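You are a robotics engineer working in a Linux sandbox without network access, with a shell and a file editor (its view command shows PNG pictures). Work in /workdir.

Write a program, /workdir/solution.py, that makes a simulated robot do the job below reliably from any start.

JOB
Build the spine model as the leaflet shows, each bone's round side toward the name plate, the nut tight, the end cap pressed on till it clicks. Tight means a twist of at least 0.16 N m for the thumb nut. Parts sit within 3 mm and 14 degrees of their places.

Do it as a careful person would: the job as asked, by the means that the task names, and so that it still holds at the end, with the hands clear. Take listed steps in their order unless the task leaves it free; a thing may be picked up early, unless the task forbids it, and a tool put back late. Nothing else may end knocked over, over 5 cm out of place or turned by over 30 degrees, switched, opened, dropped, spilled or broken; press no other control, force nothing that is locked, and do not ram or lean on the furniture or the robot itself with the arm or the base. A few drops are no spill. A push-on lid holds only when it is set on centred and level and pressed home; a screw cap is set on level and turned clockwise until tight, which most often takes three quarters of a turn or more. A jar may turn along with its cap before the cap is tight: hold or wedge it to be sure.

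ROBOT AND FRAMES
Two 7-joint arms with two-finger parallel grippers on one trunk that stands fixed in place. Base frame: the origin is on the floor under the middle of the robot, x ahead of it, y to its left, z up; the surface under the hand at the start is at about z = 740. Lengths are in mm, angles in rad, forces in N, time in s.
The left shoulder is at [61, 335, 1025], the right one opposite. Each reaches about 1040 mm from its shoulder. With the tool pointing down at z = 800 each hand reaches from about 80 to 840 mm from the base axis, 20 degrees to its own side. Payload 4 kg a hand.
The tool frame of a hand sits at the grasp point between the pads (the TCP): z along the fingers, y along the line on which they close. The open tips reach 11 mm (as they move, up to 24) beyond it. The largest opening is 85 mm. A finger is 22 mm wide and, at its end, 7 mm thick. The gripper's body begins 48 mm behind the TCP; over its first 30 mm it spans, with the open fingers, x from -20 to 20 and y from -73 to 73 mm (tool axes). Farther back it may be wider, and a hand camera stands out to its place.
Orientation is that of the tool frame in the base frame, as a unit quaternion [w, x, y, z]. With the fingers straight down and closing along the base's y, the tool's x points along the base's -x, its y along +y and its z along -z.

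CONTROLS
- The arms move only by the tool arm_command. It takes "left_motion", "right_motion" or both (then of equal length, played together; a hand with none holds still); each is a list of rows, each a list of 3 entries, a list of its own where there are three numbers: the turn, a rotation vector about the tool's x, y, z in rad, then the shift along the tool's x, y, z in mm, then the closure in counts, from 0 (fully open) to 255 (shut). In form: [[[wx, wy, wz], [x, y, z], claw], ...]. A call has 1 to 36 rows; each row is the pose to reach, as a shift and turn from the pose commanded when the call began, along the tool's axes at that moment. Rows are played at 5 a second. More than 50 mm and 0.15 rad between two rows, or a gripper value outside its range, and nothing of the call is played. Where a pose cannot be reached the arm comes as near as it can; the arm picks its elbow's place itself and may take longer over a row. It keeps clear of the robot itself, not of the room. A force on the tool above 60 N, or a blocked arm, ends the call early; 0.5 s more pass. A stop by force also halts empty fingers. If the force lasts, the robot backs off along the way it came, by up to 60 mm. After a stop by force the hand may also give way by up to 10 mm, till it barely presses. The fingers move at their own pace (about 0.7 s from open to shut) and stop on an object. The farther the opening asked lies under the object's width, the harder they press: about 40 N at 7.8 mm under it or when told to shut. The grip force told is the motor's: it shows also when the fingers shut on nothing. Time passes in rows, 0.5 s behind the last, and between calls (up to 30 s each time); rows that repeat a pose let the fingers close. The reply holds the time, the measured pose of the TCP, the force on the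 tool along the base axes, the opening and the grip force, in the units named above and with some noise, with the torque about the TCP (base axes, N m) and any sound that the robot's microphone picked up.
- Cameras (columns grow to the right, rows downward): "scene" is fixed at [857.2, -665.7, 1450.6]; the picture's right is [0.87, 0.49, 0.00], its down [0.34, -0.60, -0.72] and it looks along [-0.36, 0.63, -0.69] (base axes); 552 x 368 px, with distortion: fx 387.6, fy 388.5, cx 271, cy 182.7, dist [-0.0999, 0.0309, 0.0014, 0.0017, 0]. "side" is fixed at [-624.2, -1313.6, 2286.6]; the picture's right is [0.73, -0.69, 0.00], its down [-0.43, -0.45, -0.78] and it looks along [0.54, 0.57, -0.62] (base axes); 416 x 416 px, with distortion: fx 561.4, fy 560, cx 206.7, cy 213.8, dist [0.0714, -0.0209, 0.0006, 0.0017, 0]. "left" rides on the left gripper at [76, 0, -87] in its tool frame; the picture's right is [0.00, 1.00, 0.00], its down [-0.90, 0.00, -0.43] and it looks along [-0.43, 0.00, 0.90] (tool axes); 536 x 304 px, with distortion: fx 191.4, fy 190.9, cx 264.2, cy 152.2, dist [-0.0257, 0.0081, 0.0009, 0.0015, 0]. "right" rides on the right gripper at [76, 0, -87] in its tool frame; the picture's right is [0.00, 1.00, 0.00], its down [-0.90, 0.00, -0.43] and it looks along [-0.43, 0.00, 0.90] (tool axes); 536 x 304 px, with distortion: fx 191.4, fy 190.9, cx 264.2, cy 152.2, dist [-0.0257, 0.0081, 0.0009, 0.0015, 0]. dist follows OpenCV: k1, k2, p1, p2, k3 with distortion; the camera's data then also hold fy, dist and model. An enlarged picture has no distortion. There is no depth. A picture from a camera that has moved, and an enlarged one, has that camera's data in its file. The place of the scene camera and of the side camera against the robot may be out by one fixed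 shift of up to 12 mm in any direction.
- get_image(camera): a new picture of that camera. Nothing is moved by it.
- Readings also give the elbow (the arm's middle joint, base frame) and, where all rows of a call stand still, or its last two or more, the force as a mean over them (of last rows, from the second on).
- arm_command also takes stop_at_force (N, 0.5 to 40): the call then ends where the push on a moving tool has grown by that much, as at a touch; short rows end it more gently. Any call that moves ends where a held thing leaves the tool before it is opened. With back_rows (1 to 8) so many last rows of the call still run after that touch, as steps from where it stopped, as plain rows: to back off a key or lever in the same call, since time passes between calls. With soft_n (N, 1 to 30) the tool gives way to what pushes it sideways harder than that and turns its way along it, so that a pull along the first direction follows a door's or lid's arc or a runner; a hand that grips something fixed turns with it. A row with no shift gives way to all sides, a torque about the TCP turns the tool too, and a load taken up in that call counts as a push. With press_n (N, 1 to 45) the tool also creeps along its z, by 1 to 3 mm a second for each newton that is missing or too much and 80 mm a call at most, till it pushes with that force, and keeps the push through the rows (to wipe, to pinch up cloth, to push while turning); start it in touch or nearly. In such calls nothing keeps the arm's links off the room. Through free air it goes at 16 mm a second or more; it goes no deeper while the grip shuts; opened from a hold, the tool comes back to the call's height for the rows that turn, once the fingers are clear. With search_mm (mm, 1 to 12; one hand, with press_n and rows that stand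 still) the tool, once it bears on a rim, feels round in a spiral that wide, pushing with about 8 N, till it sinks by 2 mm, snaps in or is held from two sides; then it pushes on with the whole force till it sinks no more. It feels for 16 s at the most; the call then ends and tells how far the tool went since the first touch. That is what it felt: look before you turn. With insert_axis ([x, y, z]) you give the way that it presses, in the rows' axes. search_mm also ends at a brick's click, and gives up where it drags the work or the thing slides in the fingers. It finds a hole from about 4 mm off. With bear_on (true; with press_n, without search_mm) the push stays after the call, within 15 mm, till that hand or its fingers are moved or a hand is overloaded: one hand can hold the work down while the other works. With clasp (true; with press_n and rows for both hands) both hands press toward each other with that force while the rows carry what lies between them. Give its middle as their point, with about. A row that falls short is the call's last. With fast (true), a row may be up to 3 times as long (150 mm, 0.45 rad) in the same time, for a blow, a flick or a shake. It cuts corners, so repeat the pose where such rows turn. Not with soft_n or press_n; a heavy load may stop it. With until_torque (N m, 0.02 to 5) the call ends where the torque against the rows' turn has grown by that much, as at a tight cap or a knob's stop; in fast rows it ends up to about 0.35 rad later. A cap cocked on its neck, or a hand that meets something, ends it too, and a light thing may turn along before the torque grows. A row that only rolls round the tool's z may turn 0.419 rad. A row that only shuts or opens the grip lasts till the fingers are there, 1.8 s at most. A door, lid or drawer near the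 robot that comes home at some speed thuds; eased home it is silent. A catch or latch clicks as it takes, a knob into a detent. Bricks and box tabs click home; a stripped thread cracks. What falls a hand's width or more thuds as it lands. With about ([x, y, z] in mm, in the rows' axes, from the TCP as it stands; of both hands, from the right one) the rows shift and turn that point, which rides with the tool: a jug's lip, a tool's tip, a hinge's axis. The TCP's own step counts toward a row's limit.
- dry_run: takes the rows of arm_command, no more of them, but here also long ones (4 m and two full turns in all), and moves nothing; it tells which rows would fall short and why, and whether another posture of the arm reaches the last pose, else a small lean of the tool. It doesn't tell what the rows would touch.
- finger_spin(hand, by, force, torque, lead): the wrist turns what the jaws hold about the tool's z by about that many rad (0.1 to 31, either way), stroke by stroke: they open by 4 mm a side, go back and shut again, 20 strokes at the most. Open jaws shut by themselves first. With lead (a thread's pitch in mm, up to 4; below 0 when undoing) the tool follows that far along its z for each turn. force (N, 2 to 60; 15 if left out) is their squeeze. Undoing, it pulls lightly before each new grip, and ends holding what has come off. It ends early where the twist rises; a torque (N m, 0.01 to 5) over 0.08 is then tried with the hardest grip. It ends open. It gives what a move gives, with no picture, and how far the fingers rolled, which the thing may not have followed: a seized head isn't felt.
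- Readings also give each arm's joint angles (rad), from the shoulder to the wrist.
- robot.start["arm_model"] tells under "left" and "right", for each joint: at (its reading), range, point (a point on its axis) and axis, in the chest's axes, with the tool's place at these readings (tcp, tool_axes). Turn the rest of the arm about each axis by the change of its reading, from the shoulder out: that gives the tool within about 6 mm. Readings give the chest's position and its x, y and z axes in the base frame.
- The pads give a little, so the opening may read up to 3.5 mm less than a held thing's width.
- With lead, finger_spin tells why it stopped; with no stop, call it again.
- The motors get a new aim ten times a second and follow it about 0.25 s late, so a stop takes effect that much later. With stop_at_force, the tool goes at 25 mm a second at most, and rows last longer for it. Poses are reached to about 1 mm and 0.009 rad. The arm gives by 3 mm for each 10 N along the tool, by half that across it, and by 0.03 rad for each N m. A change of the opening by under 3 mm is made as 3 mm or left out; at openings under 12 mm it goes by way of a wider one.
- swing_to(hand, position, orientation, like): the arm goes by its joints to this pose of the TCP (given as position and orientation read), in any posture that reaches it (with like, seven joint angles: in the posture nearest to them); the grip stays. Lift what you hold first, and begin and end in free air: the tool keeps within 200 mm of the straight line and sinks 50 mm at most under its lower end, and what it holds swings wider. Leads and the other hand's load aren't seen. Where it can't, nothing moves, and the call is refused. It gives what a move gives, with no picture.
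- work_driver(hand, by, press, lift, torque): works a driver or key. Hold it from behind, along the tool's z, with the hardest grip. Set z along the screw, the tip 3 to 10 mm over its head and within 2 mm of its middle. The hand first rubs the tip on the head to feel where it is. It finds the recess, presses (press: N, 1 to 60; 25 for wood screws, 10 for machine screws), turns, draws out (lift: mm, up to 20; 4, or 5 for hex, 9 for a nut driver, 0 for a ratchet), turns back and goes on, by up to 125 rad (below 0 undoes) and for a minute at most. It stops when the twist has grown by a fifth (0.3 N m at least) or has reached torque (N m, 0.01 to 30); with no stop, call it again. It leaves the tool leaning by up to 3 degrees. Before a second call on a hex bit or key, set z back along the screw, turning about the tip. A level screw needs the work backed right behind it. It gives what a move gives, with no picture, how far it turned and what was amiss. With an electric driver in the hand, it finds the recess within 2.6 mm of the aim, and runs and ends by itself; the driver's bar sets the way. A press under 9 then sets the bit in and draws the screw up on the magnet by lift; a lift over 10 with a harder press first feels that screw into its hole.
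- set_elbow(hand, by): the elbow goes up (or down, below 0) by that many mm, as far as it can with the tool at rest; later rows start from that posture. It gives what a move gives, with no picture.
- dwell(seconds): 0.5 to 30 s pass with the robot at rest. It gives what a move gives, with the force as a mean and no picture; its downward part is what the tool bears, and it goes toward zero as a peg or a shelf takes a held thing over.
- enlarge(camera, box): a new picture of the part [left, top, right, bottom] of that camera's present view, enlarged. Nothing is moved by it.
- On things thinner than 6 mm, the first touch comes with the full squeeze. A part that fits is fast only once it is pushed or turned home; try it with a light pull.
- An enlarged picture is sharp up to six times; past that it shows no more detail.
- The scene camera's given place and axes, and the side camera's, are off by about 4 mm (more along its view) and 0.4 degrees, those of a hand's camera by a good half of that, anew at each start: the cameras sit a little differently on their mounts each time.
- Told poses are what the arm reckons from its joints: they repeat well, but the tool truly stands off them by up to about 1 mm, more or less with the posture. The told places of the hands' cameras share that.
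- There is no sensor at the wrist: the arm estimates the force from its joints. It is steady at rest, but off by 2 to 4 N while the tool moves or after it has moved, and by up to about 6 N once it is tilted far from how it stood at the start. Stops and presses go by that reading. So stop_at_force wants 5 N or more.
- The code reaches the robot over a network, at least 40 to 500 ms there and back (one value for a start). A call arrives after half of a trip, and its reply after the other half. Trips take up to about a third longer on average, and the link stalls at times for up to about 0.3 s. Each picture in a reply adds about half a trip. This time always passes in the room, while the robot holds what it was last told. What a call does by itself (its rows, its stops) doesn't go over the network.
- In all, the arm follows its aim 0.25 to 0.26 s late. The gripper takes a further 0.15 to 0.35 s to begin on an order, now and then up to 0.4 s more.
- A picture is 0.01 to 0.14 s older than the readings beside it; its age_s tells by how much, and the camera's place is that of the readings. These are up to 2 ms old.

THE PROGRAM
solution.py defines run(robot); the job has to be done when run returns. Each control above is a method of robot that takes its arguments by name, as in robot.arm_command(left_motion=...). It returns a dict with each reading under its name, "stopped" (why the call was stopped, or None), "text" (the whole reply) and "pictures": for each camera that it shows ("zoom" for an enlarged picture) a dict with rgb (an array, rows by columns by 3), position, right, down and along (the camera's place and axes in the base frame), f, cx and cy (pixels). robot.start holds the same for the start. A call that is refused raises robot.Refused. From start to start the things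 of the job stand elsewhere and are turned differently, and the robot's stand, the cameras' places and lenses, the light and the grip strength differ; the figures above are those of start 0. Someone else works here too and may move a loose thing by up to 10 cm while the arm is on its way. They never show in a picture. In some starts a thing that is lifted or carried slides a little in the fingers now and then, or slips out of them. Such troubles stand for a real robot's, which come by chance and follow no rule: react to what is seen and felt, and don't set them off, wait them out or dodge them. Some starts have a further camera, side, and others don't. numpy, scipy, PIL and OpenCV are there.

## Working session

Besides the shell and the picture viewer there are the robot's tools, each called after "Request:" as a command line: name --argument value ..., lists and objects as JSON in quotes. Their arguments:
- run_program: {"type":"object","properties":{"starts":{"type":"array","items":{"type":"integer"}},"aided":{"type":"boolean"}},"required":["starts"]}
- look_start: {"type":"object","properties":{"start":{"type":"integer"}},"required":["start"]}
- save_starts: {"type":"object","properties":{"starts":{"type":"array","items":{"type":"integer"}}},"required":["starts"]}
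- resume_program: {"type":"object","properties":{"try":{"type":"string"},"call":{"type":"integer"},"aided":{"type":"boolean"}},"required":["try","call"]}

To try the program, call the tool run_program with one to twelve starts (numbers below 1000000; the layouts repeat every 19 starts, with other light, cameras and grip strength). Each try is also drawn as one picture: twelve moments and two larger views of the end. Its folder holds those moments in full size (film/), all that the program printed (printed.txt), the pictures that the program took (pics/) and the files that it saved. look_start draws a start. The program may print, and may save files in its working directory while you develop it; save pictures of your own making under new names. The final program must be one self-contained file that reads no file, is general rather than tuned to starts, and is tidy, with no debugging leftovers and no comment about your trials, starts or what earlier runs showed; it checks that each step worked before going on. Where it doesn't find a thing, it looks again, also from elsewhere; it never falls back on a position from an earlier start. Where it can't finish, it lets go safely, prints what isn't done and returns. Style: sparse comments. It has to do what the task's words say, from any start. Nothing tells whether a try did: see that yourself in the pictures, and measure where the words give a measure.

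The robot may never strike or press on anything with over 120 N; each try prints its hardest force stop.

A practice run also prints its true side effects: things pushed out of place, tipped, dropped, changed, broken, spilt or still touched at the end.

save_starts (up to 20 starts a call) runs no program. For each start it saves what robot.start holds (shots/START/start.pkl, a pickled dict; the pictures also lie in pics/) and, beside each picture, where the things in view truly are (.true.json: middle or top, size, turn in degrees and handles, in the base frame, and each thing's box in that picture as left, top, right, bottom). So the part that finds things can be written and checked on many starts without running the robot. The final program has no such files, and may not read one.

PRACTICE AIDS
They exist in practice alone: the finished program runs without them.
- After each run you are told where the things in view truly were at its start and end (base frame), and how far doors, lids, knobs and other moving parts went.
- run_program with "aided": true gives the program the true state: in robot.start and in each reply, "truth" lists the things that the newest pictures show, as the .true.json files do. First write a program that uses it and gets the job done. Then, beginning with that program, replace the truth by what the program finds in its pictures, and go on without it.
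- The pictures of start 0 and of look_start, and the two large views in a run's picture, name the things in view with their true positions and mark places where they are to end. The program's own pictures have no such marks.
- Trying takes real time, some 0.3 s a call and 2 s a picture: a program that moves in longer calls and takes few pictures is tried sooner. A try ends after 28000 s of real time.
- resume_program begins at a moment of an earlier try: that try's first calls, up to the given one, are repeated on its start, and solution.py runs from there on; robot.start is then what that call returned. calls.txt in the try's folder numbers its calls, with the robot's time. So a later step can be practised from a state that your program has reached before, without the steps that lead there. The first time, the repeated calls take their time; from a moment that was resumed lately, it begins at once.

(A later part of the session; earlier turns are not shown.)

View /workdir/pics/p.png

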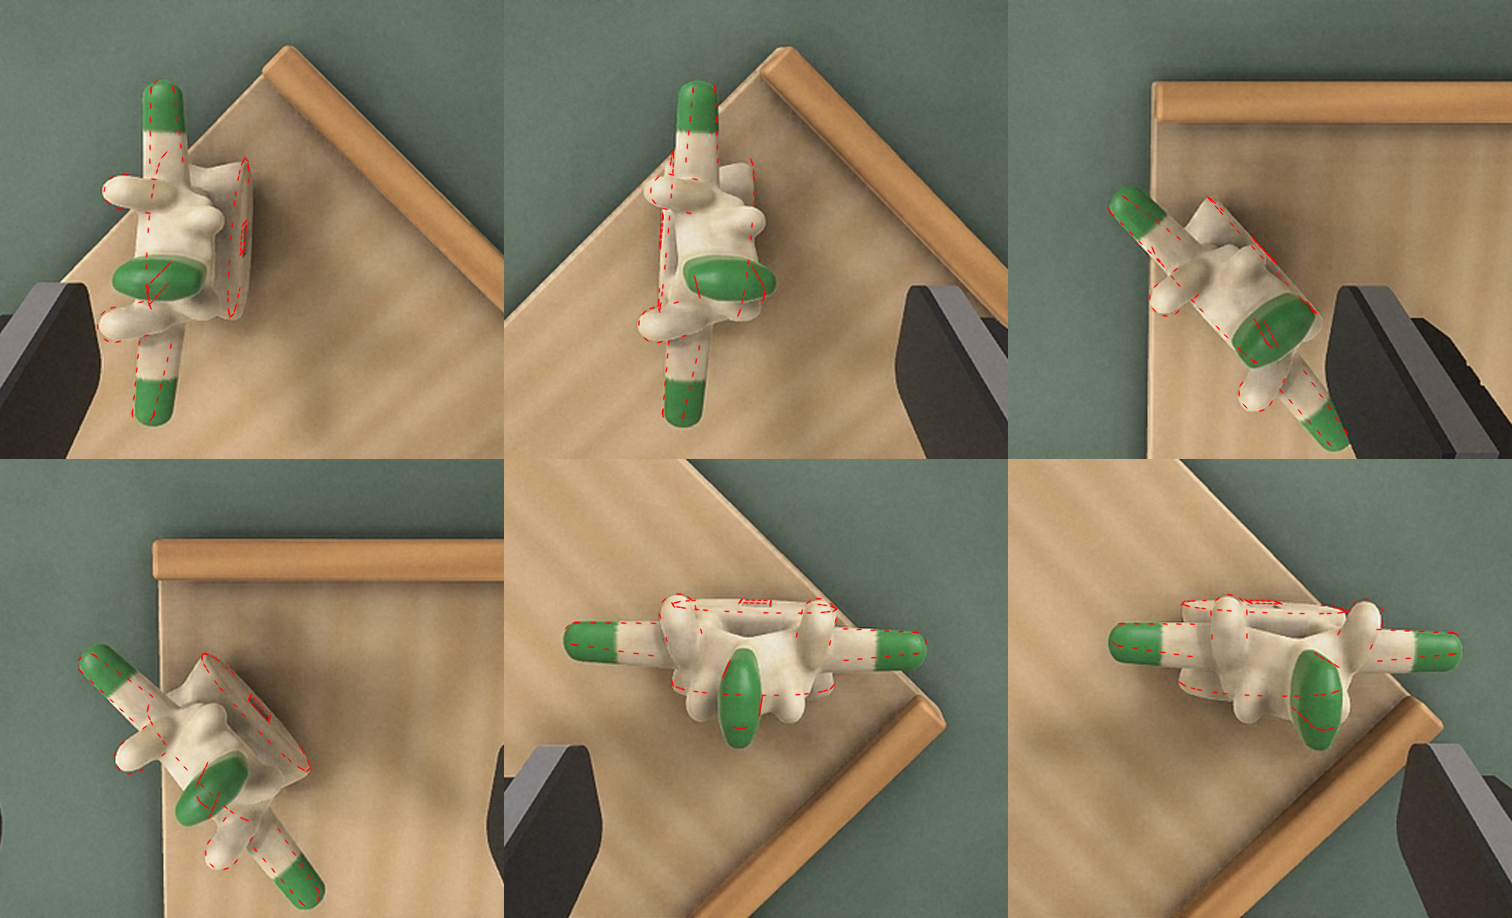

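```bash
cd /workdir && wc -l src/* && cat dev/mk.sh dev/py dev/ed.py && cat src/a_geom* src/b_see*
```

```text
  123 src/a_geom.py
  172 src/b_see.py
  237 src/c_shapes.py
  230 src/d_arm.py
  132 src/e_plan.py
  205 src/f_scene.py
  199 src/g_grip.py
  373 src/h_job.py
 1671 total
#!/bin/bash
cd /workdir; cat src/*.py > solution.py; [ "$1" = final ] || cat dev/log.py $1 >> solution.py; python3 -m py_compile solution.py && rm -rf __pycache__
#!/bin/bash
PYTHONPATH=$PYTHONPATH:/workdir/dev:/workdir exec python3 "$@"
def sub(p,a,b,n=None):
    p=p if '/' in p else [f for f in __import__('glob').glob(f'/workdir/src/{p}_*.py')][0]
    s=open(p).read(); assert a in s,(p,a); assert n or s.count(a)==1,('many',p,a); open(p,'w').write(s.replace(a,b))
"""Builds the spine model: threads the bones and discs on the rod, then collar, nut and cap."""
from collections import namedtuple
from itertools import islice
from operator import attrgetter

import cv2
import numpy as np
from scipy.spatial.transform import Rotation

UP = np.array([0.0, 0.0, 1.0])
TABLE_Z = 740.0


class Trouble(Exception):
    """A step that did not work out."""


class Beyond(Trouble):
    """A part that cannot be gripped where it lies."""


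class Refusal(Trouble):
    """A call that the robot did not carry out."""


# ---------------------------------------------------------------- geometry

def rot(v):
    return Rotation.from_rotvec(v).as_matrix()


def rotvec(R):
    return Rotation.from_matrix(R).as_rotvec()


def yawed(a):
    return rot([0.0, 0.0, a])


def yaw_of(T):
    return np.arctan2(T[1, 0], T[0, 0])


def lean_of(T):
    return np.arccos(np.clip(T[2, 2], -1, 1))


def wrap(a):
    return (a + np.pi) % (2 * np.pi) - np.pi


def norm(v):
    return np.linalg.norm(v, axis=-1)


def unit(v):
    return v / np.maximum(norm(v), 1e-9)[..., None]


def frame(p=(0, 0, 0), R=np.eye(3)):
    T = np.eye(4)
    T[:3, :3], T[:3, 3] = R, p
    return T


def turns(count):
    return np.array([frame(R=yawed(2 * np.pi * k / count)) for k in range(count)])


def inv(T):
    return np.linalg.inv(T)


def apply(T, P):
    return np.asarray(P, float) @ T[:3, :3].T + T[:3, 3]


def shifted(T, d):
    return frame(T[:3, 3] + d, T[:3, :3])


def levelled(R, up):
    """These axes tipped by the shortest way till their direction up points up."""
    up = R[:3, :3] @ up
    return rot(unit(np.cross(up, UP)) * np.arccos(np.clip(up[2], -1, 1))) @ R[:3, :3]


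def leaned(R, lean):
    """These axes tipped by the shortest way till their z leans by that much."""
    return rot(unit(np.cross(UP, R[:3, 2])) * (lean - lean_of(R))) @ R[:3, :3]


def apart(A, B):
    return norm(A[:3, 3] - B[:3, 3]), norm(rotvec(A[:3, :3] @ B[:3, :3].T))


def slant(azimuth, tilt):
    """Tool axes that point down, leaning by tilt toward the azimuth, with the camera on top."""
    return yawed(azimuth) @ rot([0.0, -tilt, 0.0]) @ np.diag([1.0, -1.0, -1.0])


def plumb(T):
    return slant(yaw_of(T), 0)


def prism(T, half, top, rounding=0.0):
    """An upright obstacle with a rounded rectangle as its footprint."""
    return [T[0, 3], T[1, 3], yaw_of(T), half[0], half[1], rounding, top]


def gaps(centres, radii, prisms):
    """For sets of spheres, each sphere's distance to the nearest prism."""
    x, y, yaw, hx, hy, rounding, top = np.asarray(prisms, np.float32).T
    c = centres.astype(np.float32)[..., None]
    dx, dy = c[..., 0, :] - x, c[..., 1, :] - y
    u = np.abs(dx * np.cos(yaw) + dy * np.sin(yaw)) - hx
    v = np.abs(dy * np.cos(yaw) - dx * np.sin(yaw)) - hy
    side = np.hypot(np.maximum(u, 0), np.maximum(v, 0)) + np.minimum(np.maximum(u, v), 0) - rounding
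    over = c[..., 2, :] - top
    d = np.hypot(np.maximum(side, 0), np.maximum(over, 0)) + np.minimum(np.maximum(side, over), 0)
    return d.min(-1) - radii


# ---------------------------------------------------------------- seeing

OPPONENTS = np.array([[1 / 3, 1.5, 0], [1 / 3, -1.5, 1.5], [1 / 3, 0, -1.5]], np.float32)
RANDOM = np.random.default_rng(0)


class Fit(namedtuple("Fit", "pose score snug")):
    """A pose, how well it explains the pictures, and the share of its edges that they show."""

    @property
    def plausible(self):
        return self.score > 0.2 or self.snug > 0.45


def blurred(image, sigma):
    return cv2.GaussianBlur(image, (0, 0), sigma)


class Shot:
    """A picture with its camera, prepared for things at about that distance."""

    def __init__(self, picture, eye, distance):
        self.eye = eye
        self.axes = np.array([picture[k] for k in ("right", "down", "along")])
        self.f, self.centre = picture["f"], np.array([picture["cx"], picture["cy"]])
        self.scale = self.f / distance
        light = blurred(picture["rgb"].astype(np.float32), 0.8) + 20
        self.light, self.colours = light @ OPPONENTS, np.log(light) @ OPPONENTS
        down, right = np.gradient(blurred(self.colours, max(0.4, 0.3 * self.scale)) * self.scale, axis=(0, 1))
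        tensor = np.stack([right ** 2 - down ** 2, 2 * right * down, right ** 2 + down ** 2], 2).sum(-1)
        tensor = blurred(tensor, 0.8 * self.scale)
        self.grain = tensor[..., :2] / (tensor[..., 2:] + 0.04 ** 2)

    def sample(self, image, rays, smooth=False):
        """The image along rays from the eye, and whether they lie within it."""
        c = rays @ self.axes.T.astype(np.float32)
        uv = (self.centre + self.f * c[..., :2] / np.maximum(c[..., 2:], 1)).astype(np.float32)
        last = np.array(image.shape[1::-1]) - 1
        inside = ((uv >= 1) & (uv < last)).all(-1)
        if smooth:
            return cv2.remap(image, uv, None, cv2.INTER_LINEAR, borderMode=cv2.BORDER_REPLICATE), inside
        uv = (uv * inside[..., None] + 0.5).astype(int)
        return image[uv[..., 1], uv[..., 0]], inside

    def edges(self, shape, poses):
        """For each pose: rays to the shape's edges, the directions across them, and how well they show."""
        R = poses[:, :3, :3].astype(np.float32)
        rays = shape.points - (self.eye - poses[:, :3, 3]).astype(np.float32)[:, None] @ R
        across = np.cross(unit(rays), shape.tangents)
        shows = norm(across) * (np.minimum(*((rays * face).sum(-1) for face in shape.faces)) <= 0)
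        if shape.core:
            shows *= ~shape.hidden(rays)
        across = unit(across)
        rays += across * (np.sign((across * shape.bulges).sum(-1)) * norm(shape.bulges))[..., None]
        return rays @ R.transpose(0, 2, 1), across @ R.transpose(0, 2, 1), shows

    def outline_match(self, shape, poses):
        rays, across, shows = self.edges(shape, poses)
        grain, inside = self.sample(self.grain, rays)
        x, y = np.moveaxis(unit(across @ self.axes[:2].T), -1, 0)
        return ((grain[..., 0] * (x * x - y * y) + grain[..., 1] * 2 * x * y) * shows * inside).sum(1) / shows.sum(1)

    def colour_match(self, shape, poses):
        rays = shape.spots @ poses[:, :3, :3].transpose(0, 2, 1) + (poses[:, :3, 3] - self.eye)[:, None]
        colours, inside = self.sample(self.colours, rays)
        off = colours - shape.colours
        weights = 1 / shape.tolerances ** 2
        light = (off * weights).sum(1) / (weights.sum(0) + len(weights) * np.array([1.5, 6, 6]))
        return (np.exp(-0.5 * ((off - light[:, None]) ** 2 * weights).sum(-1)) * inside).mean(1)

    def offsets(self, shape, pose, reach):
        """How far across each expected edge the picture's edge lies."""
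        rays, across, shows = (v[0] for v in self.edges(shape, pose[None]))
        steps = np.linspace(-reach, reach, 25)
        light, inside = self.sample(self.light, rays[:, None] + steps[:, None] * across[:, None], True)
        slope = norm(np.gradient(light, steps, axis=1)) / light[:, :, :1].mean(1)
        peaks = (slope[:, 1:-1] >= slope[:, :-2]) & (slope[:, 1:-1] > slope[:, 2:])
        best = np.argmax(peaks * np.sqrt(slope[:, 1:-1]) * np.exp(-(steps[1:-1] / reach) ** 2), 1)
        row = np.arange(len(best))
        a, b, c = (slope[row, best + k] for k in range(3))
        offset = steps[best + 1] + np.clip(0.5 * (a - c) / np.minimum(a - 2 * b + c, -1e-6), -1, 1) * reach / 12
        weight = shows * inside.all(1) * peaks[row, best] * np.minimum(b / 0.12, 1)
        return rays + self.eye, across, offset, weight, shows

    def alone(self, shape, pose):
        """How clearly a small part stands out from all that is round it, up to 1."""
        if not shape.small:
            return 1.0
        ring = apply(pose, shape.middle) + circle(shape.balls[0, 3] + 3) @ self.axes[:2]
        own, around = (self.sample(self.colours, points - self.eye)[0] for points in (apply(pose, shape.spots), ring))
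        return np.mean(norm((around - np.median(own, 0)) / [0.5, 0.2, 0.25]) > 1) ** 2

    def rays(self, u, v):
        """Rays through these pixels, each one mm down."""
        rays = np.c_[(np.c_[u, v] - self.centre) / self.f, np.ones(len(u))] @ self.axes
        return (rays / -rays[:, 2:])[rays[:, 2] < -0.3]

    def likeness(self, shape, slack=1.0):
        return np.exp(-0.5 * norm((self.colours - shape.colours[0]) / (slack * shape.tolerances[0])) ** 2)

    def clutter(self, shape, count):
        """Rays drawn by chance, mostly where edges of many directions crowd on the shape's colour."""
        grain = self.grain * blurred(self.likeness(shape, 2), 2 * self.scale)[..., None]
        crowd = np.abs(blurred(norm(grain), 20 * self.scale) - norm(blurred(grain, 20 * self.scale))) ** 3
        odds = crowd.ravel().astype(float) + 1e-12
        v, u = np.unravel_index(RANDOM.choice(odds.size, count, p=odds / odds.sum()), crowd.shape)
        return self.rays(u, v)

    def blobs(self, size, count, shape=None):
        """Rays to patches of about that size that are dark, or coloured like the shape."""
        image = self.likeness(shape) if shape else -self.colours[..., 0]
        contrast = blurred(image, 0.3 * size * self.scale) - blurred(image, 0.8 * size * self.scale)
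        window = np.ones((int(size * self.scale) | 1,) * 2)
        v, u = np.nonzero((contrast == cv2.dilate(contrast, window)) & (contrast > 0.06))
        order = np.argsort(-contrast[v, u])[:count]
        return self.rays(u[order], v[order])


def match(shots, shape, poses):
    """How well the shape in each of these poses explains the pictures, up to 1."""
    total = 0
    for shot in shots:
        colour = shot.colour_match(shape, poses) if len(shape.spots) else 1
        total = total + shot.outline_match(shape, poses) * (0.3 + 0.7 * colour)
    return total / len(shots)


def scattered(poses, spread):
    noise = RANDOM.normal(size=(len(poses), 6)) * spread
    poses = poses.copy()
    poses[:, :3, :3] = rot(noise[:, 3:]) @ poses[:, :3, :3]
    poses[:, :3, 3] += noise[:, :3]
    return poses


def settle(shots, shape, pose, prior, spread):
    """Draws the pose onto the edges in the pictures; spread tells how loosely the prior holds it."""
    stiffness = (0.5 / np.maximum(spread, 1e-5)) ** 2
    finest = max(0.7, 2.0 / shots[0].scale)
    for reach in finest * np.array([2.5, 1.8, 1.3, 1, 1]):
        seen = [shot.offsets(shape, pose, reach) for shot in shots]
        points, across, offset, weight, shows = (np.concatenate(v) for v in zip(*seen))
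        J = np.hstack([across, np.cross(points - pose[:3, 3], across)])
        home = np.r_[prior[:3, 3] - pose[:3, 3], rotvec(prior[:3, :3] @ pose[:3, :3].T)]
        step = np.zeros(6)
        for _ in range(5):
            w = weight / (1 + ((offset - J @ step) / (0.3 * reach)) ** 2)
            step = np.linalg.solve(J.T @ (J * w[:, None]) + np.diag(stiffness), J.T @ (w * offset) + stiffness * home)
        pose = frame(pose[:3, 3] + step[:3], rot(step[3:]) @ pose[:3, :3])
    return pose, w.sum() / shows.sum()


def fit(shots, shape, seeds, spread, tries=1500):
    """The pose near one of the seeds that fits the pictures best, and how well it does."""
    seeds, spread = np.reshape(seeds, (-1, 4, 4)), np.array(spread, float)
    poses, origin = seeds, np.arange(len(seeds))
    for share, keep in ((1, 40), (0.5, 25), (0.3, 12), (0.15, 3)):
        picks = RANDOM.integers(len(poses), size=int(tries * max(share, 0.3)))
        poses, origin = np.vstack([poses, scattered(poses[picks], share * spread)]), np.r_[origin, origin[picks]]
        best = np.argsort(-match(shots, shape, poses))[:keep]
        poses, origin = poses[best], origin[best]
    pose, snug = max((settle(shots, shape, p, seeds[i], spread) for p, i in zip(poses, origin)), key=lambda r: r[1])
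    return Fit(pose, match(shots, shape, pose[None])[0], snug)


def search(shots, shape, seeds, spread):
    """A fit that begins farther off."""
    rough = fit(shots, shape, seeds, spread, 3000)
    closer = fit(shots, shape, rough.pose, [2, 2, 1.5, 0.1, 0.1, 0.08], 800)
    return max(rough, closer, key=lambda found: found.snug + found.score)
```

```bash
cd /workdir && cat src/c_shapes* src/d_arm* src/e_plan*
```

```text
# ---------------------------------------------------------------- shapes
# A part's frame sits on its top face in the middle of the hole, x away from the round side.
# An edge is a point, its tangent, how far the body bulges beside it, and the two faces that meet there.

ROD_LENGTH, THREAD_LENGTH, BASE_HEIGHT, BOARD_HEIGHT, RIM_HEIGHT = 273.0, 36.0, 14.0, 9.0, 11.0
# The middle between the pads, the line on which they close, the width, how far the tips go past that middle,
# whether the hand may slant much, how much worse than the best hold this is, and the side that has to be up.
Hold = namedtuple("Hold", "middle across width depth slants cost side", defaults=[True, 0.0, None])
ON_EDGE = ((-90, 0), (90, 0), (180, 0))
IVORY, SHADOW = (5.4, 0.05, 0.2), (4.0, 0.2, 0.35)


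def oval(a, b, power=2.3, corners=16):
    t = np.arange(corners) * 2 * np.pi / corners
    d = np.c_[np.cos(t), np.sin(t)]
    return np.sign(d) * np.abs(d) ** (2 / power) * [a, b]


def circle(radius):
    return oval(radius, radius, 2, 24 if radius > 4 else 12)


def oblong(a, b, x=0.0, y=0.0):
    return np.array([[a, b], [-a, b], [-a, -b], [a, -b]]) + [x, y]


def rim(corners, z, each=1, face=1, wall=1.0, rounding=0.0):
    """The edges round a level face that looks up (1) or down (-1); wall is how freely they show from the side."""
    edges = []
    for a, b in zip(corners, np.roll(corners, -1, 0)):
        along = np.r_[unit(b - a), 0]
        out = np.cross(along, UP)
        faces = face * UP, wall * out + (1 - wall) * face * UP
        edges += [[[*(a + k * (b - a)), z] - rounding * out, along, rounding * out, *faces]
                  for k in np.linspace(0, 1, each + 2)[1:-1]]
    return np.array(edges)


def peg(a, b, radii, count, round_end=True, face=0):
    """The outline of a round peg from a to b, or of the upper (1) or lower (-1) side of a blade."""
    a, b = np.array(a, float), np.array(b, float)
    along = unit(b - a)
    side = unit(np.cross(along, [0.01, 0.003, 1]))
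    edges = [(a + k * (b - a), along, s * side * np.interp(k, [0, 1], radii))
             for k in np.linspace(0, 1, count) for s in (1, -1)]
    if round_end:
        edges += [(b, side * np.cos(w) - along * np.sin(w), radii[1] * (along * np.cos(w) + side * np.sin(w)))
                  for w in (-0.8, 0, 0.8)]
    return np.array([[*e, -face * e[2], -face * e[2]] for e in edges])


def line(a, b, count):
    return peg(a, b, (0, 0), count, False)


def flank(a, b, radius, count):
    """A rounded edge from a up to b, as it shows from before or behind."""
    along = unit(np.subtract(b, a))
    return np.array([[p, along, radius * np.cross(along, [1, 0, 0]), [1, 0, -0.6], [-1, 0, -0.6]]
                     for p in np.linspace(a, b, count + 2)[1:-1]])


def pit(centre, radius):
    """The edge of a small hollow in the round side."""
    return np.array([[centre + [0, y, z], [0, -z / radius, y / radius], [0, 0, 0], [-1, 0.5, -0.6], [-1, -0.1, -0.3]]
                     for y, z in oval(radius, radius, 2, 5)])


def drum(radius, top, bottom):
    return np.vstack([rim(circle(radius), top), rim(circle(radius), bottom, face=-1),
                      peg([0, 0, top - 1.5], [0, 0, bottom + 1.5], (radius, radius), 4, False)])


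def mirrored(edges):
    return np.vstack([edges, edges * [1, -1, 1]])


def paint(colour, tolerance, *spots):
    """Spots with their log brightness, red-green and green-blue."""
    return [[*spot, *colour, *tolerance] for spot in spots]


def ring_of(radius, z, count=4):
    return [(*p, z) for p in oval(radius, radius, 2, count)]


class Shape:
    """What a thing looks like, the room it takes and where it can be gripped.

    blocks: x, y, half length along x and y, rounding, top.
    turns: in how many ways it fits on the rod. leans: at which angles it may be found lying.
    stations: the lean and the roll with which it may be laid down on its way to standing upright.
    core: the half axes of a ball-like body that hides the edges behind it.
    """

    def __init__(self, name, edges, spots=(), height=0.0, blocks=((0,) * 6,), holds=(), turns=1, leans=(0,),
                 stations=(), core=None):
        self.name, self.height, self.blocks, self.holds, self.core = name, height, blocks, holds, core
        self.turns, self.leans = turns, np.radians(leans)
        self.stations = [rot([0, lean, 0]) @ yawed(roll) for lean, roll in np.radians([(0, 0), *stations])]
        self.points, self.tangents, self.bulges, *self.faces = np.vstack(edges).astype(np.float32).transpose(1, 0, 2)
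        self.spots, self.colours, self.tolerances = np.array(spots, np.float32).reshape(-1, 3, 3).transpose(1, 0, 2)
        self.balls = np.array([[x + k * a, y + k * b, (top - height) / 2, np.hypot(r, (top + height) / 2)]
                               for x, y, a, b, r, top in blocks for k in ((-1, 0, 1) if a + b else (0,))])
        x, y, a, b, r, _ = np.transpose(blocks)
        front, back = (x - a - r).min(), (x + a + r).max()
        self.middle = np.array([(front + back) / 2, 0, -height / 2])
        self.radius = max((back - front) / 2, (b + r).max())
        self.small = self.radius < 20

    def hidden(self, rays):
        core = np.float32(self.core)
        points = (self.points + np.float32([0, 0, self.height / 2])) / core
        past = (points * unit(rays / core)).sum(-1)
        return (past > 0.4) & (norm(points) ** 2 - past ** 2 < 1)

    def underside(self, pose):
        level = np.sqrt(np.maximum(0, 1 - (self.tangents @ pose[2, :3]) ** 2))
        return apply(pose, self.points) - np.outer(level * norm(self.bulges), UP)

    def lowest(self, pose):
        if self.core:
            return self.underside(pose)[:, 2].min()
        return min(apply(pose, [x + k * a, y + k * b, z])[2] - r * np.sin(lean_of(pose))
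                   for x, y, a, b, r, top in self.blocks[:1] for z in (top, -self.height) for k in (1, -1))

    def resting(self, R):
        """Turned like this, with its middle over the origin and its lowest point at that height."""
        return frame([*(-R @ self.middle)[:2], -self.lowest(frame(R=R))], R)

    def rests(self, lean):
        """Resting poses at this lean, turned all the way round."""
        return turns(24 if not self.small else 12 if 0 < lean < 3 else 1) @ self.resting(rot([0, lean, 0]))

    def prisms(self, pose):
        """The thing in this pose as upright obstacles."""
        tip, found = np.sin(lean_of(pose)), []
        for x, y, a, b, r, top in self.blocks:
            ends = apply(pose, [[x + k * a, y + k * b, z] for z in (top, -self.height) for k in (1, -1)])
            run = (ends[0] - ends[1])[:2] / 2
            found.append([*ends.mean(0)[:2], np.arctan2(run[1], run[0]), norm(run), 0,
                          r + tip * (top + self.height) / 2, ends[:, 2].max() + tip * r])
        return found


def vertebra(colour, tint, a, b, span):
    """a and b: half the body's depth and width; span: how far the side processes reach."""
    knob = np.array([a + 18.5, 0.52 * b + 4.4, 0.4])
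    edges = [rim(oval(a, b), -1.3, 2), rim(oblong(4.3, 4.3), 0, 4, wall=0),
             rim(oval(a, b), -23.7, 2, -1), rim(oblong(4.3, 4.3), -25, 4, -1, wall=0),
             mirrored(peg([a + 10.3, span - 20, -7.6], [a + 13.1, span - 2.7, -6.3], (4, 2.7), 6)),
             mirrored(peg(knob - [3, 1, 6], knob, (4.2, 4.2), 2)),
             *(peg([a + 28, 0, z], [a + 41.8, 0, z], (3.9, 3.9), 4, face=f) for z, f in ((-10.8, 1), (-17, -1)))]
    spots = (paint(IVORY, (0.25, 0.1, 0.12), *ring_of(10, 0)) + paint(SHADOW, (0.7, 0.3, 0.3), (0, 0, 0))
             + paint(np.add(IVORY, tint), (0.4, 0.3, 0.3), (a + 35, 0, -12), (a + 41, 0, -12),
                     *((a + 12.5, s * (span - d), -6.5) for s in (1, -1) for d in (4, 8))))
    blocks = [(0, 0, 0, b - a + 1, a, 0), (a + 12, 0, 0, span - 4, 4.5, -3), (a + 12, 0, 0, 6, 13, -2),
              (knob[0], 0, 0, knob[1], 4.5, 5), (a + 32, 0, 10, 0, 4.5, -6)]
    holds = [Hold((0, 0, z), (0, way, 0), 2 * b - 0.6, depth, way > 0, cost + 0.8 * (way < 0))
             for z, depth, cost in ((-12, 11, 0), (-6, 5, 1.4)) for way in (1, -1)]
    return Shape(f"{colour}-tipped vertebra", edges, spots, 25.0, blocks, holds,
                 leans=(0, -173), core=(a + 1, b + 1, 16))


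def all_round(z, width, depth):
    return [Hold((0, 0, z), across, width, depth) for across in turns(24)[:, :3, 1]]


SACRUM = Shape(
    "sacrum",
    [rim(oval(18.2, 25.5), -0.7, 2), rim(oblong(4.3, 4.3), 0, 4, wall=0),
     mirrored(peg([3.7, 29, -18], [3.8, 38, -14.4], (13.8, 13.4), 4)),
     mirrored(peg([22.2, 15.2, -7.9], [28.2, 17, -2.2], (4.4, 4.4), 3)),
     mirrored(flank([0.2, 17.5, -53], [3, 42.3, -18], 8, 13)), mirrored(flank([3, 42.3, -18], [3, 43.3, -12], 8, 3)),
     mirrored(flank([3, 43.3, -12], [3, 40.1, -7], 8, 3)), rim(oval(13.3, 20.7) - [3.3, 0], -59.5, 1, -1),
     peg([20.3, 0, -20], [16, 0, -48], (10.3, 6.4), 4, False),
     *(mirrored(pit(centre, 3.3)) for centre in np.linspace([-10.9, 21.2, -16.6], [-12.7, 16.4, -45.7], 3))],
    paint(IVORY, (0.25, 0.1, 0.12), *ring_of(11, -2), (27, 16.5, -2), (27, -16.5, -2),
          *((4, y, -10) for y in (-44, -33, 33, 44))) + paint(SHADOW, (0.6, 0.3, 0.3), (0, 0, 0), (1, 1, 0)),
    59.5, [(0, 0, 0, 8, 18.5, 0), (4, 0, 0, 37, 15.5, -4), (26, 0, 0, 16.5, 7, 3)],
    [hold for way in (-1, 1) for hold in (
        *(Hold((4, 35 * wing, -17), (way, 0, 0), 29.6, 12, way == wing) for wing in (-1, 1)),
        Hold((28, 0, -2), (0, way, 0), 42.8, 9, side=(1, 0, 0)),
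        Hold((-3, 0, -29.75), (0, 0, way), 60.3, 8, side=(-1, 0, 0)))],
    leans=(0, 75, -93), stations=((-93, 0), (-90, 62), (-90, -62), (75, 0)), core=(17, 32, 31))
DISC = Shape(
    "disc", [rim(oval(17.0, 23.5), -4.3, 2, rounding=7), rim(oblong(4.3, 4.3), 0, 4, wall=0)],
    paint((5.3, -0.24, -0.12), (0.3, 0.13, 0.13), *ring_of(10, 0), (0, 17, 0), (0, -17, 0)),
    9.0, [(0, 0, 0, 7, 17.3, 0)],
    [Hold((0, 0, -4.5), across, 2 * (oval(17, 23.5) @ across[:2]).max(), 3.7, k % 3 == 0, 1.0 if k % 3 else 0.0)
     for k, across in enumerate(turns(12)[:, :3, 1])], turns=2)
VERTEBRAE = [vertebra("red", (-0.55, 1.1, -0.05), 17.6, 25.7, 43.2),
             vertebra("yellow", (-0.3, 0.15, 1.1), 17.1, 24.6, 41.4),
             vertebra("green", (-0.55, -0.7, 0.5), 16.6, 23.5, 44.1),
             vertebra("blue", (-0.45, -0.45, -0.8), 16.1, 22.1, 39.6),
             vertebra("purple", (-0.45, 0.5, -1.05), 15.5, 20.5, 35.0)]
COLLAR = Shape(
    "steel collar", [drum(11, 0, -9), rim(circle(3.3), 0, wall=0)],
    paint((5.2, 0.05, 0.05), (0.5, 0.15, 0.2), *ring_of(7.3, -2.5)),
    9.0, [(0, 0, 0, 0, 11, 0)], all_round(-4.5, 22, 3.7), 12, (0, 45, 90), ON_EDGE)
NUT = Shape(
    "thumb nut", [drum(14.8, 0, -10), rim(circle(3), 0, wall=0), rim(circle(7.5), -13, face=-1, wall=0.22),
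                  rim(circle(3), -13, face=-1, wall=0)],
    paint((4.8, 0.4, 1.4), (0.5, 0.25, 0.5), *ring_of(10.5, -2)),
    13.0, [(0, 0, 0, 0, 15, 0)], all_round(-5, 29.5, 6), 12, (0, 45, 90, 135, 180), ON_EDGE)
CAP = Shape(
    "end cap", [drum(7, -3, -16), mirrored(flank([0, 7, -3], [0, 4.3, 0], 0, 4)), rim(circle(4.3), 0),
                rim(circle(2.9), -16, face=-1, wall=0)],
    paint((4.2, 0, 0), (0.45, 0.2, 0.2), (0, 0, -1), *ring_of(3, -1.5), *ring_of(5, -4), *ring_of(5, -14)),
    16.0, [(0, 0, 0, 0, 7, 0)], all_round(-8, 14, 5), 12, (0, 90, 135, 180), ON_EDGE)
ORDER = [SACRUM, *(shape for bone in VERTEBRAE for shape in (DISC, bone)), DISC, COLLAR, NUT, CAP]

STAND = Shape(
    "stand", [rim(oblong(65, 75, 8), 0, 14), rim(oblong(16, 65, -38), 0, 8, wall=0)],
    paint((4.4, 0, -0.05), (0.4, 0.15, 0.15), *((x, y, 0) for x in (-10, 25, 62) for y in (-62, -25, 25, 62)))
    + paint((5.2, 0.2, 0.7), (0.4, 0.25, 0.4), *((-46, y, 0) for y in (-58, -46, 46, 58))),
    BASE_HEIGHT, [(8, 0, 65, 75, 0, 0)])
BOARD = Shape("board", [mirrored(rim(oblong(150, 5.2, 0, 365), RIM_HEIGHT, 12, wall=0)),
                        *(line([x, -350, 0], [x, 350, 0], 25) for x in (-150, 150))])
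LEAFLET = Shape(
    "leaflet", [line([0, -212, 2], [0, 212, 2], 30), mirrored(line([4, 212, 3], [44, 212, 72], 10))],
    paint((5.45, 0, 0), (0.2, 0.12, 0.15), *((x, y, 1.7 * x) for x in (14, 22) for y in (-50, -5, 60, 110, 195))))
PADS = Shape("finger pads", [mirrored(np.vstack([
    *(line([11, y, -24], [11, y, 6], 8) for y in (44.1, 49.2)),
    line([-11, 42.55, -24], [-11, 42.55, 6], 6), line([-6, 42.55, 11.5], [6, 42.55, 11.5], 6),
    line([11, 45, 8.2], [11, 48.5, 8.2], 4), line([11, 45, -26], [11, 48.5, -26], 4)]))])


def rod_shape(bare):
    """The upper end of the rod, of which that length is bare; its frame is on the tip."""
    thread = min(bare, THREAD_LENGTH)
    edges = [rim(circle(2.2), 0), peg([0, 0, -2], [0, 0, 2 - thread], (2.9, 2.9), int(thread / 2), False)]
    if bare > THREAD_LENGTH + 15:
        edges += [line([*p, -THREAD_LENGTH - 4], [*p, -min(bare, 80)], 3) for p in oblong(4, 4)]
    return Shape("rod", edges)


# ---------------------------------------------------------------- arms

OPEN = 85.0
CAMERA_AT = np.array([76.0, 0.0, -87.0])
CAMERA_AXES = np.array([[0, 1, 0], [-0.9026, 0, -0.4305], [-0.4305, 0, 0.9026]])
HAND_BODY = np.array([[0, -20, -70, 23], [0, 20, -70, 23], [-43, 0, -95, 19], [-43, 0, -113, 19],
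                      [82, 0, -100, 20], [55, 0, -115, 12], [0, 0, -125, 42], [58, -28, -155, 26],
                      [58, 28, -155, 26], [0, 0, -170, 45], [0, 0, -215, 46], [0, 0, -260, 50]], float)


def tip_reach(width):
    """How far the finger tips stand beyond the TCP at this opening."""
    return np.sqrt(57.15 ** 2 - (width / 2 - 5) ** 2) - 32.4


def claw_for(width):
    return int(np.interp(width, [0, 11, 25.1, 45.2, 65.4, OPEN], [255, 220, 180, 120, 60, 0]))


def hand_spheres(width):
    tip, w = tip_reach(width), width / 2
    finger = [[x, w + 3.5, tip - 3.5, 3.6] for x in (-7.5, 0, 7.5)]
    finger += [[x, w + 6, tip - z, 6.2] for x in (-5, 5) for z in (13, 26)] + [[0, w + 4, tip - 19, 8]]
    links = [[x, y, z, 12] for x in (-8, 8) for y, z in ((w + 14, tip - 46), (w / 2 + 37, tip / 2 - 60), (62, -66))]
    mirror = [1, -1, 1, 1]
    return np.vstack([finger, np.multiply(finger, mirror), links, np.multiply(links, mirror), HAND_BODY])


class Link:
    """The robot with its newest readings."""

    def __init__(self, robot):
        self.robot, self.now, self.heard = robot, robot.start, ""

    def ask(self, name, **args):
        try:
            return getattr(self.robot, name)(**args)
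        except self.robot.Refused as why:
            raise Refusal(f"{name} was refused: {why}") from None

    def call(self, name, **args):
        self.now = self.ask(name, **args)
        self.heard += str(self.now.get("heard", ""))
        return self.now


class Arm:
    def __init__(self, link, name):
        self.link, self.name, self.side = link, name, 1 if name == "left" else -1
        model, chest = link.now["arm_model"][name], np.array(link.now["chest position"])
        self.zero, (self.low, self.high) = np.array(model["at"]), np.array(model["range"]).T
< truncated lines 289-293 >
...lens = link.now["pictures"][name]
        self.mount_error = np.zeros(3)
        self.load = np.zeros((0, 4))

    def read(self, what):
        return np.array(self.link.now[f"{self.name}_{what}"], float)

    @property
    def pose(self):
        return frame(self.read("position"), Rotation.from_quat(np.roll(self.read("orientation"), -1)).as_matrix())

    @property
    def joints(self):
        return self.read("joint angles")

    @property
    def width(self):
        return float(self.read("grip_width"))

    @property
    def hand(self):
        return np.vstack([hand_spheres(self.width), self.load])

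    def chain(self, q):
        """Tool place, tool axes, joint points and joint axes for a batch of postures."""
        turn = np.atleast_2d(q) - self.zero
        n = len(turn)
        R, t = np.tile(np.eye(3), (n, 1, 1)), np.zeros((n, 3))
        points, axes = np.empty((n, 7, 3)), np.empty((n, 7, 3))
        for j, K in enumerate(self.cross):
            points[:, j], axes[:, j] = R @ self.points[j] + t, R @ self.axes[j]
            a = turn[:, j, None, None]
            R = R @ (np.eye(3) + np.sin(a) * K + (1 - np.cos(a)) * (K @ K))
            t = points[:, j] - R @ self.points[j]
        return R @ self.tool[:3, 3] + t, R @ self.tool[:3, :3], points, axes

    def solve(self, T, q, rounds):
        """Postures near q that reach the poses T, and whether they do."""
        for _ in range(rounds):
            p, R, points, axes = self.chain(q)
            miss = np.hstack([(T[..., :3, 3] - p) / 300, rotvec(T[..., :3, :3] @ R.transpose(0, 2, 1))])
            J = np.concatenate([np.cross(axes, p[:, None] - points) / 300, axes], 2)
            step = (J @ np.linalg.solve(J.transpose(0, 2, 1) @ J + 1e-3 * np.eye(6), miss[..., None]))[..., 0]
            q = q + step / np.maximum(1, np.abs(step).max(1) / 0.5)[:, None]
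        return q, norm(miss) < 0.004

    def postures(self, T):
        """For each pose, postures with several elbow places and both wrist flips."""
        wrist = T[:, :3, 3] - 310 * T[:, :3, 2] - self.points[1]
        toward = -self.side * np.arctan2(wrist[:, 1], wrist[:, 0])
        seeds = [np.stack(np.broadcast_arrays(toward + 0.8 * swivel, 0.6, swivel, 1.5, 0, 1.0, 0), 1)
                 for swivel in (-1.3, -0.7, -0.2, 0.4)] + [np.tile(self.joints, (len(T), 1))]
        index = np.tile(np.arange(len(T)), len(seeds))
        q, _ = self.solve(T[index], np.vstack(seeds), 18)
        flipped = (q + [0, 0, 0, 0, np.pi, 0, np.pi]) * [1, 1, 1, 1, 1, -1, 1]
        index = np.tile(index, 2)
        q, reached = self.solve(T[index], wrap(np.vstack([q, flipped])), 3)
        keep = reached & (self.slack(q) > 0)
        return index[keep], q[keep]

    def slack(self, q):
        """How far postures stay from the joints' ends and from a stretched elbow."""
        return np.minimum(q - self.low - [0, 0, 0, 0.2, 0, 0, 0], self.high - q).min(-1) - 0.08

    def spheres(self, q, hand):
        p, R, points, _ = self.chain(q)
        shoulder, elbow, wrist = points[:, 1:2], points[:, 3:4], points[:, 5:6]
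        upper = shoulder + np.array([0.4, 0.7, 1.0])[:, None] * (elbow - shoulder)
        fore = elbow + np.linspace(0.125, 1, 8)[:, None] * (wrist - elbow)
        centres = np.concatenate([hand[:, :3] @ R.transpose(0, 2, 1) + p[:, None], upper, fore], 1)
        return centres, np.concatenate([hand[:, 3], [55, 55, 65, 60], np.full(6, 50), [58]])

    def play(self, rows, **options):
        return self.link.call("arm_command", **{f"{self.name}_motion": rows}, **options)["stopped"]

    def move(self, T, step=45.0, rest=0, **options):
        """Goes straight to the pose T. Tells why it was stopped, if it was."""
        change = inv(self.aim) @ T
        shift, turn = change[:3, 3], rotvec(change[:3, :3])
        n = int(np.clip(np.ceil(max(norm(shift) / step, norm(turn) / 0.12)), 1, 36 - rest))
        rows = [[(turn * i / n).tolist(), (shift * i / n).tolist(), self.claw] for i in range(1, n + 1)]
        stopped = self.play(rows + rows[-1:] * rest, **options)
        self.aim = self.pose if stopped else T
        return stopped

    def is_at(self, T):
        distance, angle = apart(self.pose, T)
        return distance < 2.0 and angle < 0.025

    def go(self, T, step=45.0):
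        """A straight move that has to arrive."""
        for attempt in range(4):
            if attempt > 1:
                self.aim = self.pose
            stopped = self.move(T, step, rest=min(attempt, 1))
            if stopped:
                raise Trouble(f"the {self.name} hand was stopped ({stopped})")
            if self.is_at(T):
                return
        raise Trouble(f"the {self.name} hand cannot get there")

    def feel(self, T, force, slow):
        """Goes toward T until it touches something, the last mm slowly. Tells whether it did."""
        way = T[:3, 3] - self.aim[:3, 3]
        if norm(way) > slow + 3 and self.move(shifted(T, -slow * unit(way)), 8, stop_at_force=force):
            return True
        return bool(self.move(T, 1.5, stop_at_force=force))

    def press(self, force, shift=(0, 0, 0)):
        """Pushes straight down, and shifts meanwhile."""
        shares = np.r_[np.zeros(10), np.linspace(0, 1, int(norm(shift) / 4))]
        rows = [[[0, 0, 0], (share * self.aim[:3, :3].T @ shift).tolist(), self.claw] for share in shares]
        self.play(rows, press_n=force, insert_axis=(-self.pose[2, :3]).tolist())

    def spin(self, centre, by, torque):
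        """Screws down what stands under centre, beginning with the wrist well within its range."""
        for tool in self.chain(np.linspace(self.joints, [*self.joints[:6], 0.8], 3)[1:])[1]:
            self.go(frame(centre, plumb(tool)))
        stopped = self.link.call("finger_spin", hand=self.name, by=by, lead=1.0, torque=torque)["stopped"]
        self.aim, self.claw = self.pose, claw_for(self.width)
        return stopped

    def holds(self, width):
        return -4.5 < self.width - width < min(3, 0.1 * width) and self.read("gripper_force") > 5

    def swing(self, q, T=None, halvings=3):
        """Goes to the posture q; with a load, the robot may take that only in shorter legs."""
        if T is None:
            p, R, _, _ = self.chain(q)
            T = frame(p[0], R[0])
        quaternion = np.roll(Rotation.from_matrix(T[:3, :3]).as_quat(), 1)
        try:
            reply = self.link.call("swing_to", hand=self.name, position=T[:3, 3].tolist(),
                                   orientation=quaternion.tolist(), like=q.tolist())
        except Refusal:
            if not halvings:
                raise
            self.swing((self.joints + q) / 2, None, halvings - 1)
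            return self.swing(q, T, halvings - 1)
        arrived = not reply["stopped"] and apart(self.pose, T)[0] < 3
        self.aim = T if arrived else self.pose
        if not arrived:
            raise Trouble(f"the {self.name} arm did not arrive ({reply['stopped']})")

    def set_width(self, width):
        if claw_for(width) != self.claw:
            self.claw = claw_for(width)
            self.move(self.aim, rest=2)

    def look(self, point, span):
        """An enlarged picture that shows about span mm around the point."""
        x, y, z = CAMERA_AXES @ (apply(inv(self.pose), point) - CAMERA_AT)
        size, f = np.array(self.lens["rgb"].shape[1::-1]), self.lens["f"]
        half = size / np.clip(size[1] * z / (f * span), 1.2, 6) / 2
        middle = np.clip([self.lens["cx"] + f * x / z, self.lens["cy"] + f * y / z], half, size - half)
        box = np.r_[middle - half, middle + half].tolist()
        picture = self.link.ask("enlarge", camera=self.name, box=box)["pictures"]["zoom"]
        tool_axes = np.array([picture[k] for k in ("right", "down", "along")]).T @ CAMERA_AXES
        return Shot(picture, self.pose[:3, 3] + tool_axes @ (CAMERA_AT + self.mount_error), z)

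    def looks(self, poses, point, span):
        shots = []
        for pose in poses:
            self.go(pose)
            shots.append(self.look(point, span))
        return shots

    def calibrate(self):
        """Finds how far the camera sits off its told place, from how it sees its own open fingers."""
        if not self.mount_error.any():
            pads = fit([self.look(apply(self.pose, [0, 0, -8]), 85)], PADS, self.pose, [2.5] * 3 + [0.003] * 3)
            if pads.score > 0.5:
                self.mount_error = -apply(inv(self.pose), pads.pose[:3, 3])


# ---------------------------------------------------------------- planning

LEAST_ROOM, TRAVEL_ROOM = 0.5, 15.0


def free_room(centres, radii, prisms):
    """The gap of every sphere; the arm's links and the hand's body are given extra room."""
    radii = radii + np.where(radii > 44, 12.0, np.where(radii > 15, 3.0, 0.0))
    return np.concatenate([gaps(centres[i:i + 200], radii, prisms) for i in range(0, len(centres), 200)])


def hand_room(poses, hand, prisms):
    return free_room(hand[:, :3] @ poses[:, :3, :3].transpose(0, 2, 1) + poses[:, None, :3, 3], hand[:, 3], prisms)


class Planner:
    """Finds postures and ways that keep clear of the room, the parts and the other arm."""

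    def __init__(self, arms):
        self.arms = arms
        self.whim = 0.0  # chance added to the costs, so that a step that failed is done in another way

    def other(self, arm):
        return self.arms[1 - self.arms.index(arm)]

    def clearance(self, arm, q, prisms, hand):
        centres, radii = arm.spheres(q, hand)
        others, other_radii = self.other(arm).spheres(self.other(arm).resting, hand_spheres(OPEN))
        big, wide = radii > 15, other_radii > 11
        between_arms = norm(centres[:, big, None] - others[0, wide]) - radii[big, None] - other_radii[wide]
        tool = centres[:, :len(hand)]
        column = np.clip(tool, [*arm.points[0, :2], 0], arm.points[0] + 140 * UP)
        own = norm(tool - column) - hand[:, 3] - 75
        return np.minimum.reduce([free_room(centres, radii, prisms).min(1), between_arms.min((1, 2)) - 45, own.min(1)])

    def reach(self, arm, ways, prisms, hands, start=None):
        """For ways of equally many poses, with the hand as given for each: their costs and first postures."""
        ways = np.asarray(ways)
        costs, starts = np.full(len(ways), np.inf), np.zeros((len(ways), 7))
        index, tightness = np.arange(len(ways)), np.zeros(len(ways))
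        for k, hand in reversed(list(enumerate(hands))):
            room = hand_room(ways[index, k], hand, prisms)
            tightness[index] = np.maximum(tightness[index], (1 - room / np.where(hand[:, 3] > 10, 10, 3)).max(1))
            index = index[room.min(1) > LEAST_ROOM]
            if not len(index):
                return costs, starts
        which, first = arm.postures(ways[index, 0])
        index, q, slack = index[which], first, arm.slack(first)
        for k, hand in enumerate(hands):
            if len(q):
                q, reached = arm.solve(ways[index, k], q, 5)
                clear = reached & (self.clearance(arm, q, prisms, hand[hand[:, 3] > 15]) > LEAST_ROOM)
                slack = np.where(clear, np.minimum(slack, arm.slack(q)), -1)
                index, first, q, slack = (v[slack > 0] for v in (index, first, q, slack))
        if len(q):
            travel = np.abs(first - (arm.joints if start is None else start))
            elbow = arm.chain(first)[2][:, 3, 2]
            cost = (0.5 * travel.max(1) + 0.1 * travel.sum(1) + 4 * np.maximum(0, 0.25 - slack)
                    + np.maximum(0, 1250 - elbow) / 200 + 1.5 * tightness[index]
                    + RANDOM.uniform(0, self.whim, len(q)))
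            for i in np.argsort(-cost):
                costs[index[i]], starts[index[i]] = cost[i], first[i]
        return costs, starts

    def route(self, arm, goal, prisms, level):
        """Postures to pass on the way to the goal, if need be with the load kept level.

        The way may be narrow only near its two ends.
        """
        ends, hand = np.array([arm.joints, goal]), arm.hand
        places, (first, last), _, _ = arm.chain(ends)
        up = first[2]
        if level and last[2] @ up < 0.97:
            return None
        end_rooms = self.clearance(arm, ends, prisms, hand) - 1.5

        def passable(a, b):
            q = np.linspace(a, b, int(norm(b - a) / 0.025) + 3)
            p, R, _, _ = arm.chain(q)
            if level and (R[:, 2] @ up).min() < 0.95:
                return False
            needed = np.minimum(TRAVEL_ROOM, (end_rooms + 0.12 * norm(p[:, None] - places)).min(1))
            return all((self.clearance(arm, q[k], prisms, hand) >= needed[k]).all()
                       for k in (slice(len(q) // 8, None, len(q) // 4 + 1), slice(None)))

        if passable(*ends):
            return [goal]
        trees = [[[ends[0]]], [[goal]]]
        for attempt in range(600):
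            side = attempt % 2
            path = trees[side][RANDOM.integers(len(trees[side])) if attempt > 8 else 0]
            if attempt % 4 < 2:
                p, R, _, _ = arm.chain(path[-1])
                lift = RANDOM.uniform([-120, -120, 0], [60, 120, 1180 - min(p[0, 2], 1100)]) * RANDOM.uniform(0.2, 1)
                via = arm.solve(frame(p[0] + lift, R[0]), path[-1][None], 8)[0][0]
            else:
                via = path[-1] + RANDOM.uniform() * (ends[1 - side] - path[-1])
                via += RANDOM.normal(size=7) * RANDOM.uniform(0.1, 0.3 + attempt / 600)
                if level:
                    p, R, _, _ = arm.chain(via)
                    via = arm.solve(frame(p[0], levelled(R[0], up)), via[None], 6)[0][0]
            if arm.slack(via) < 0 or not passable(path[-1], via):
                continue
            trees[side].append(path + [via])
            for rest in sorted(trees[1 - side], key=lambda r: 0.3 * len(r) + norm(r[-1] - via))[:3]:
                if passable(via, rest[-1]):
                    whole = path + [via] + rest[::-1]
                    return self.shortened(whole[::-1] if side else whole, passable)
        return None

    @staticmethod
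    def shortened(path, passable):
        kept, at = [], 0
        while at < len(path) - 1:
            at = next((k for k in range(len(path) - 1, at + 1, -1) if passable(path[at], path[k])), at + 1)
            kept.append(path[at])
        return kept

    def travel(self, arm, goal, T, prisms):
        """Swings to the pose T in the posture goal, in legs short enough to be foreseen."""
        route = (len(arm.load) and self.route(arm, goal, prisms, True)) or self.route(arm, goal, prisms, False)
        if not route:
            raise Trouble(f"there is no clear way for the {arm.name} arm")
        legs, last = [], arm.joints
        for via in route:
            legs += list(np.linspace(last, via, int(np.abs(via - last).max()) + 2)[1:])
            last = via
        for q in legs[:-1]:
            arm.swing(q)
        arm.swing(goal, T)
```

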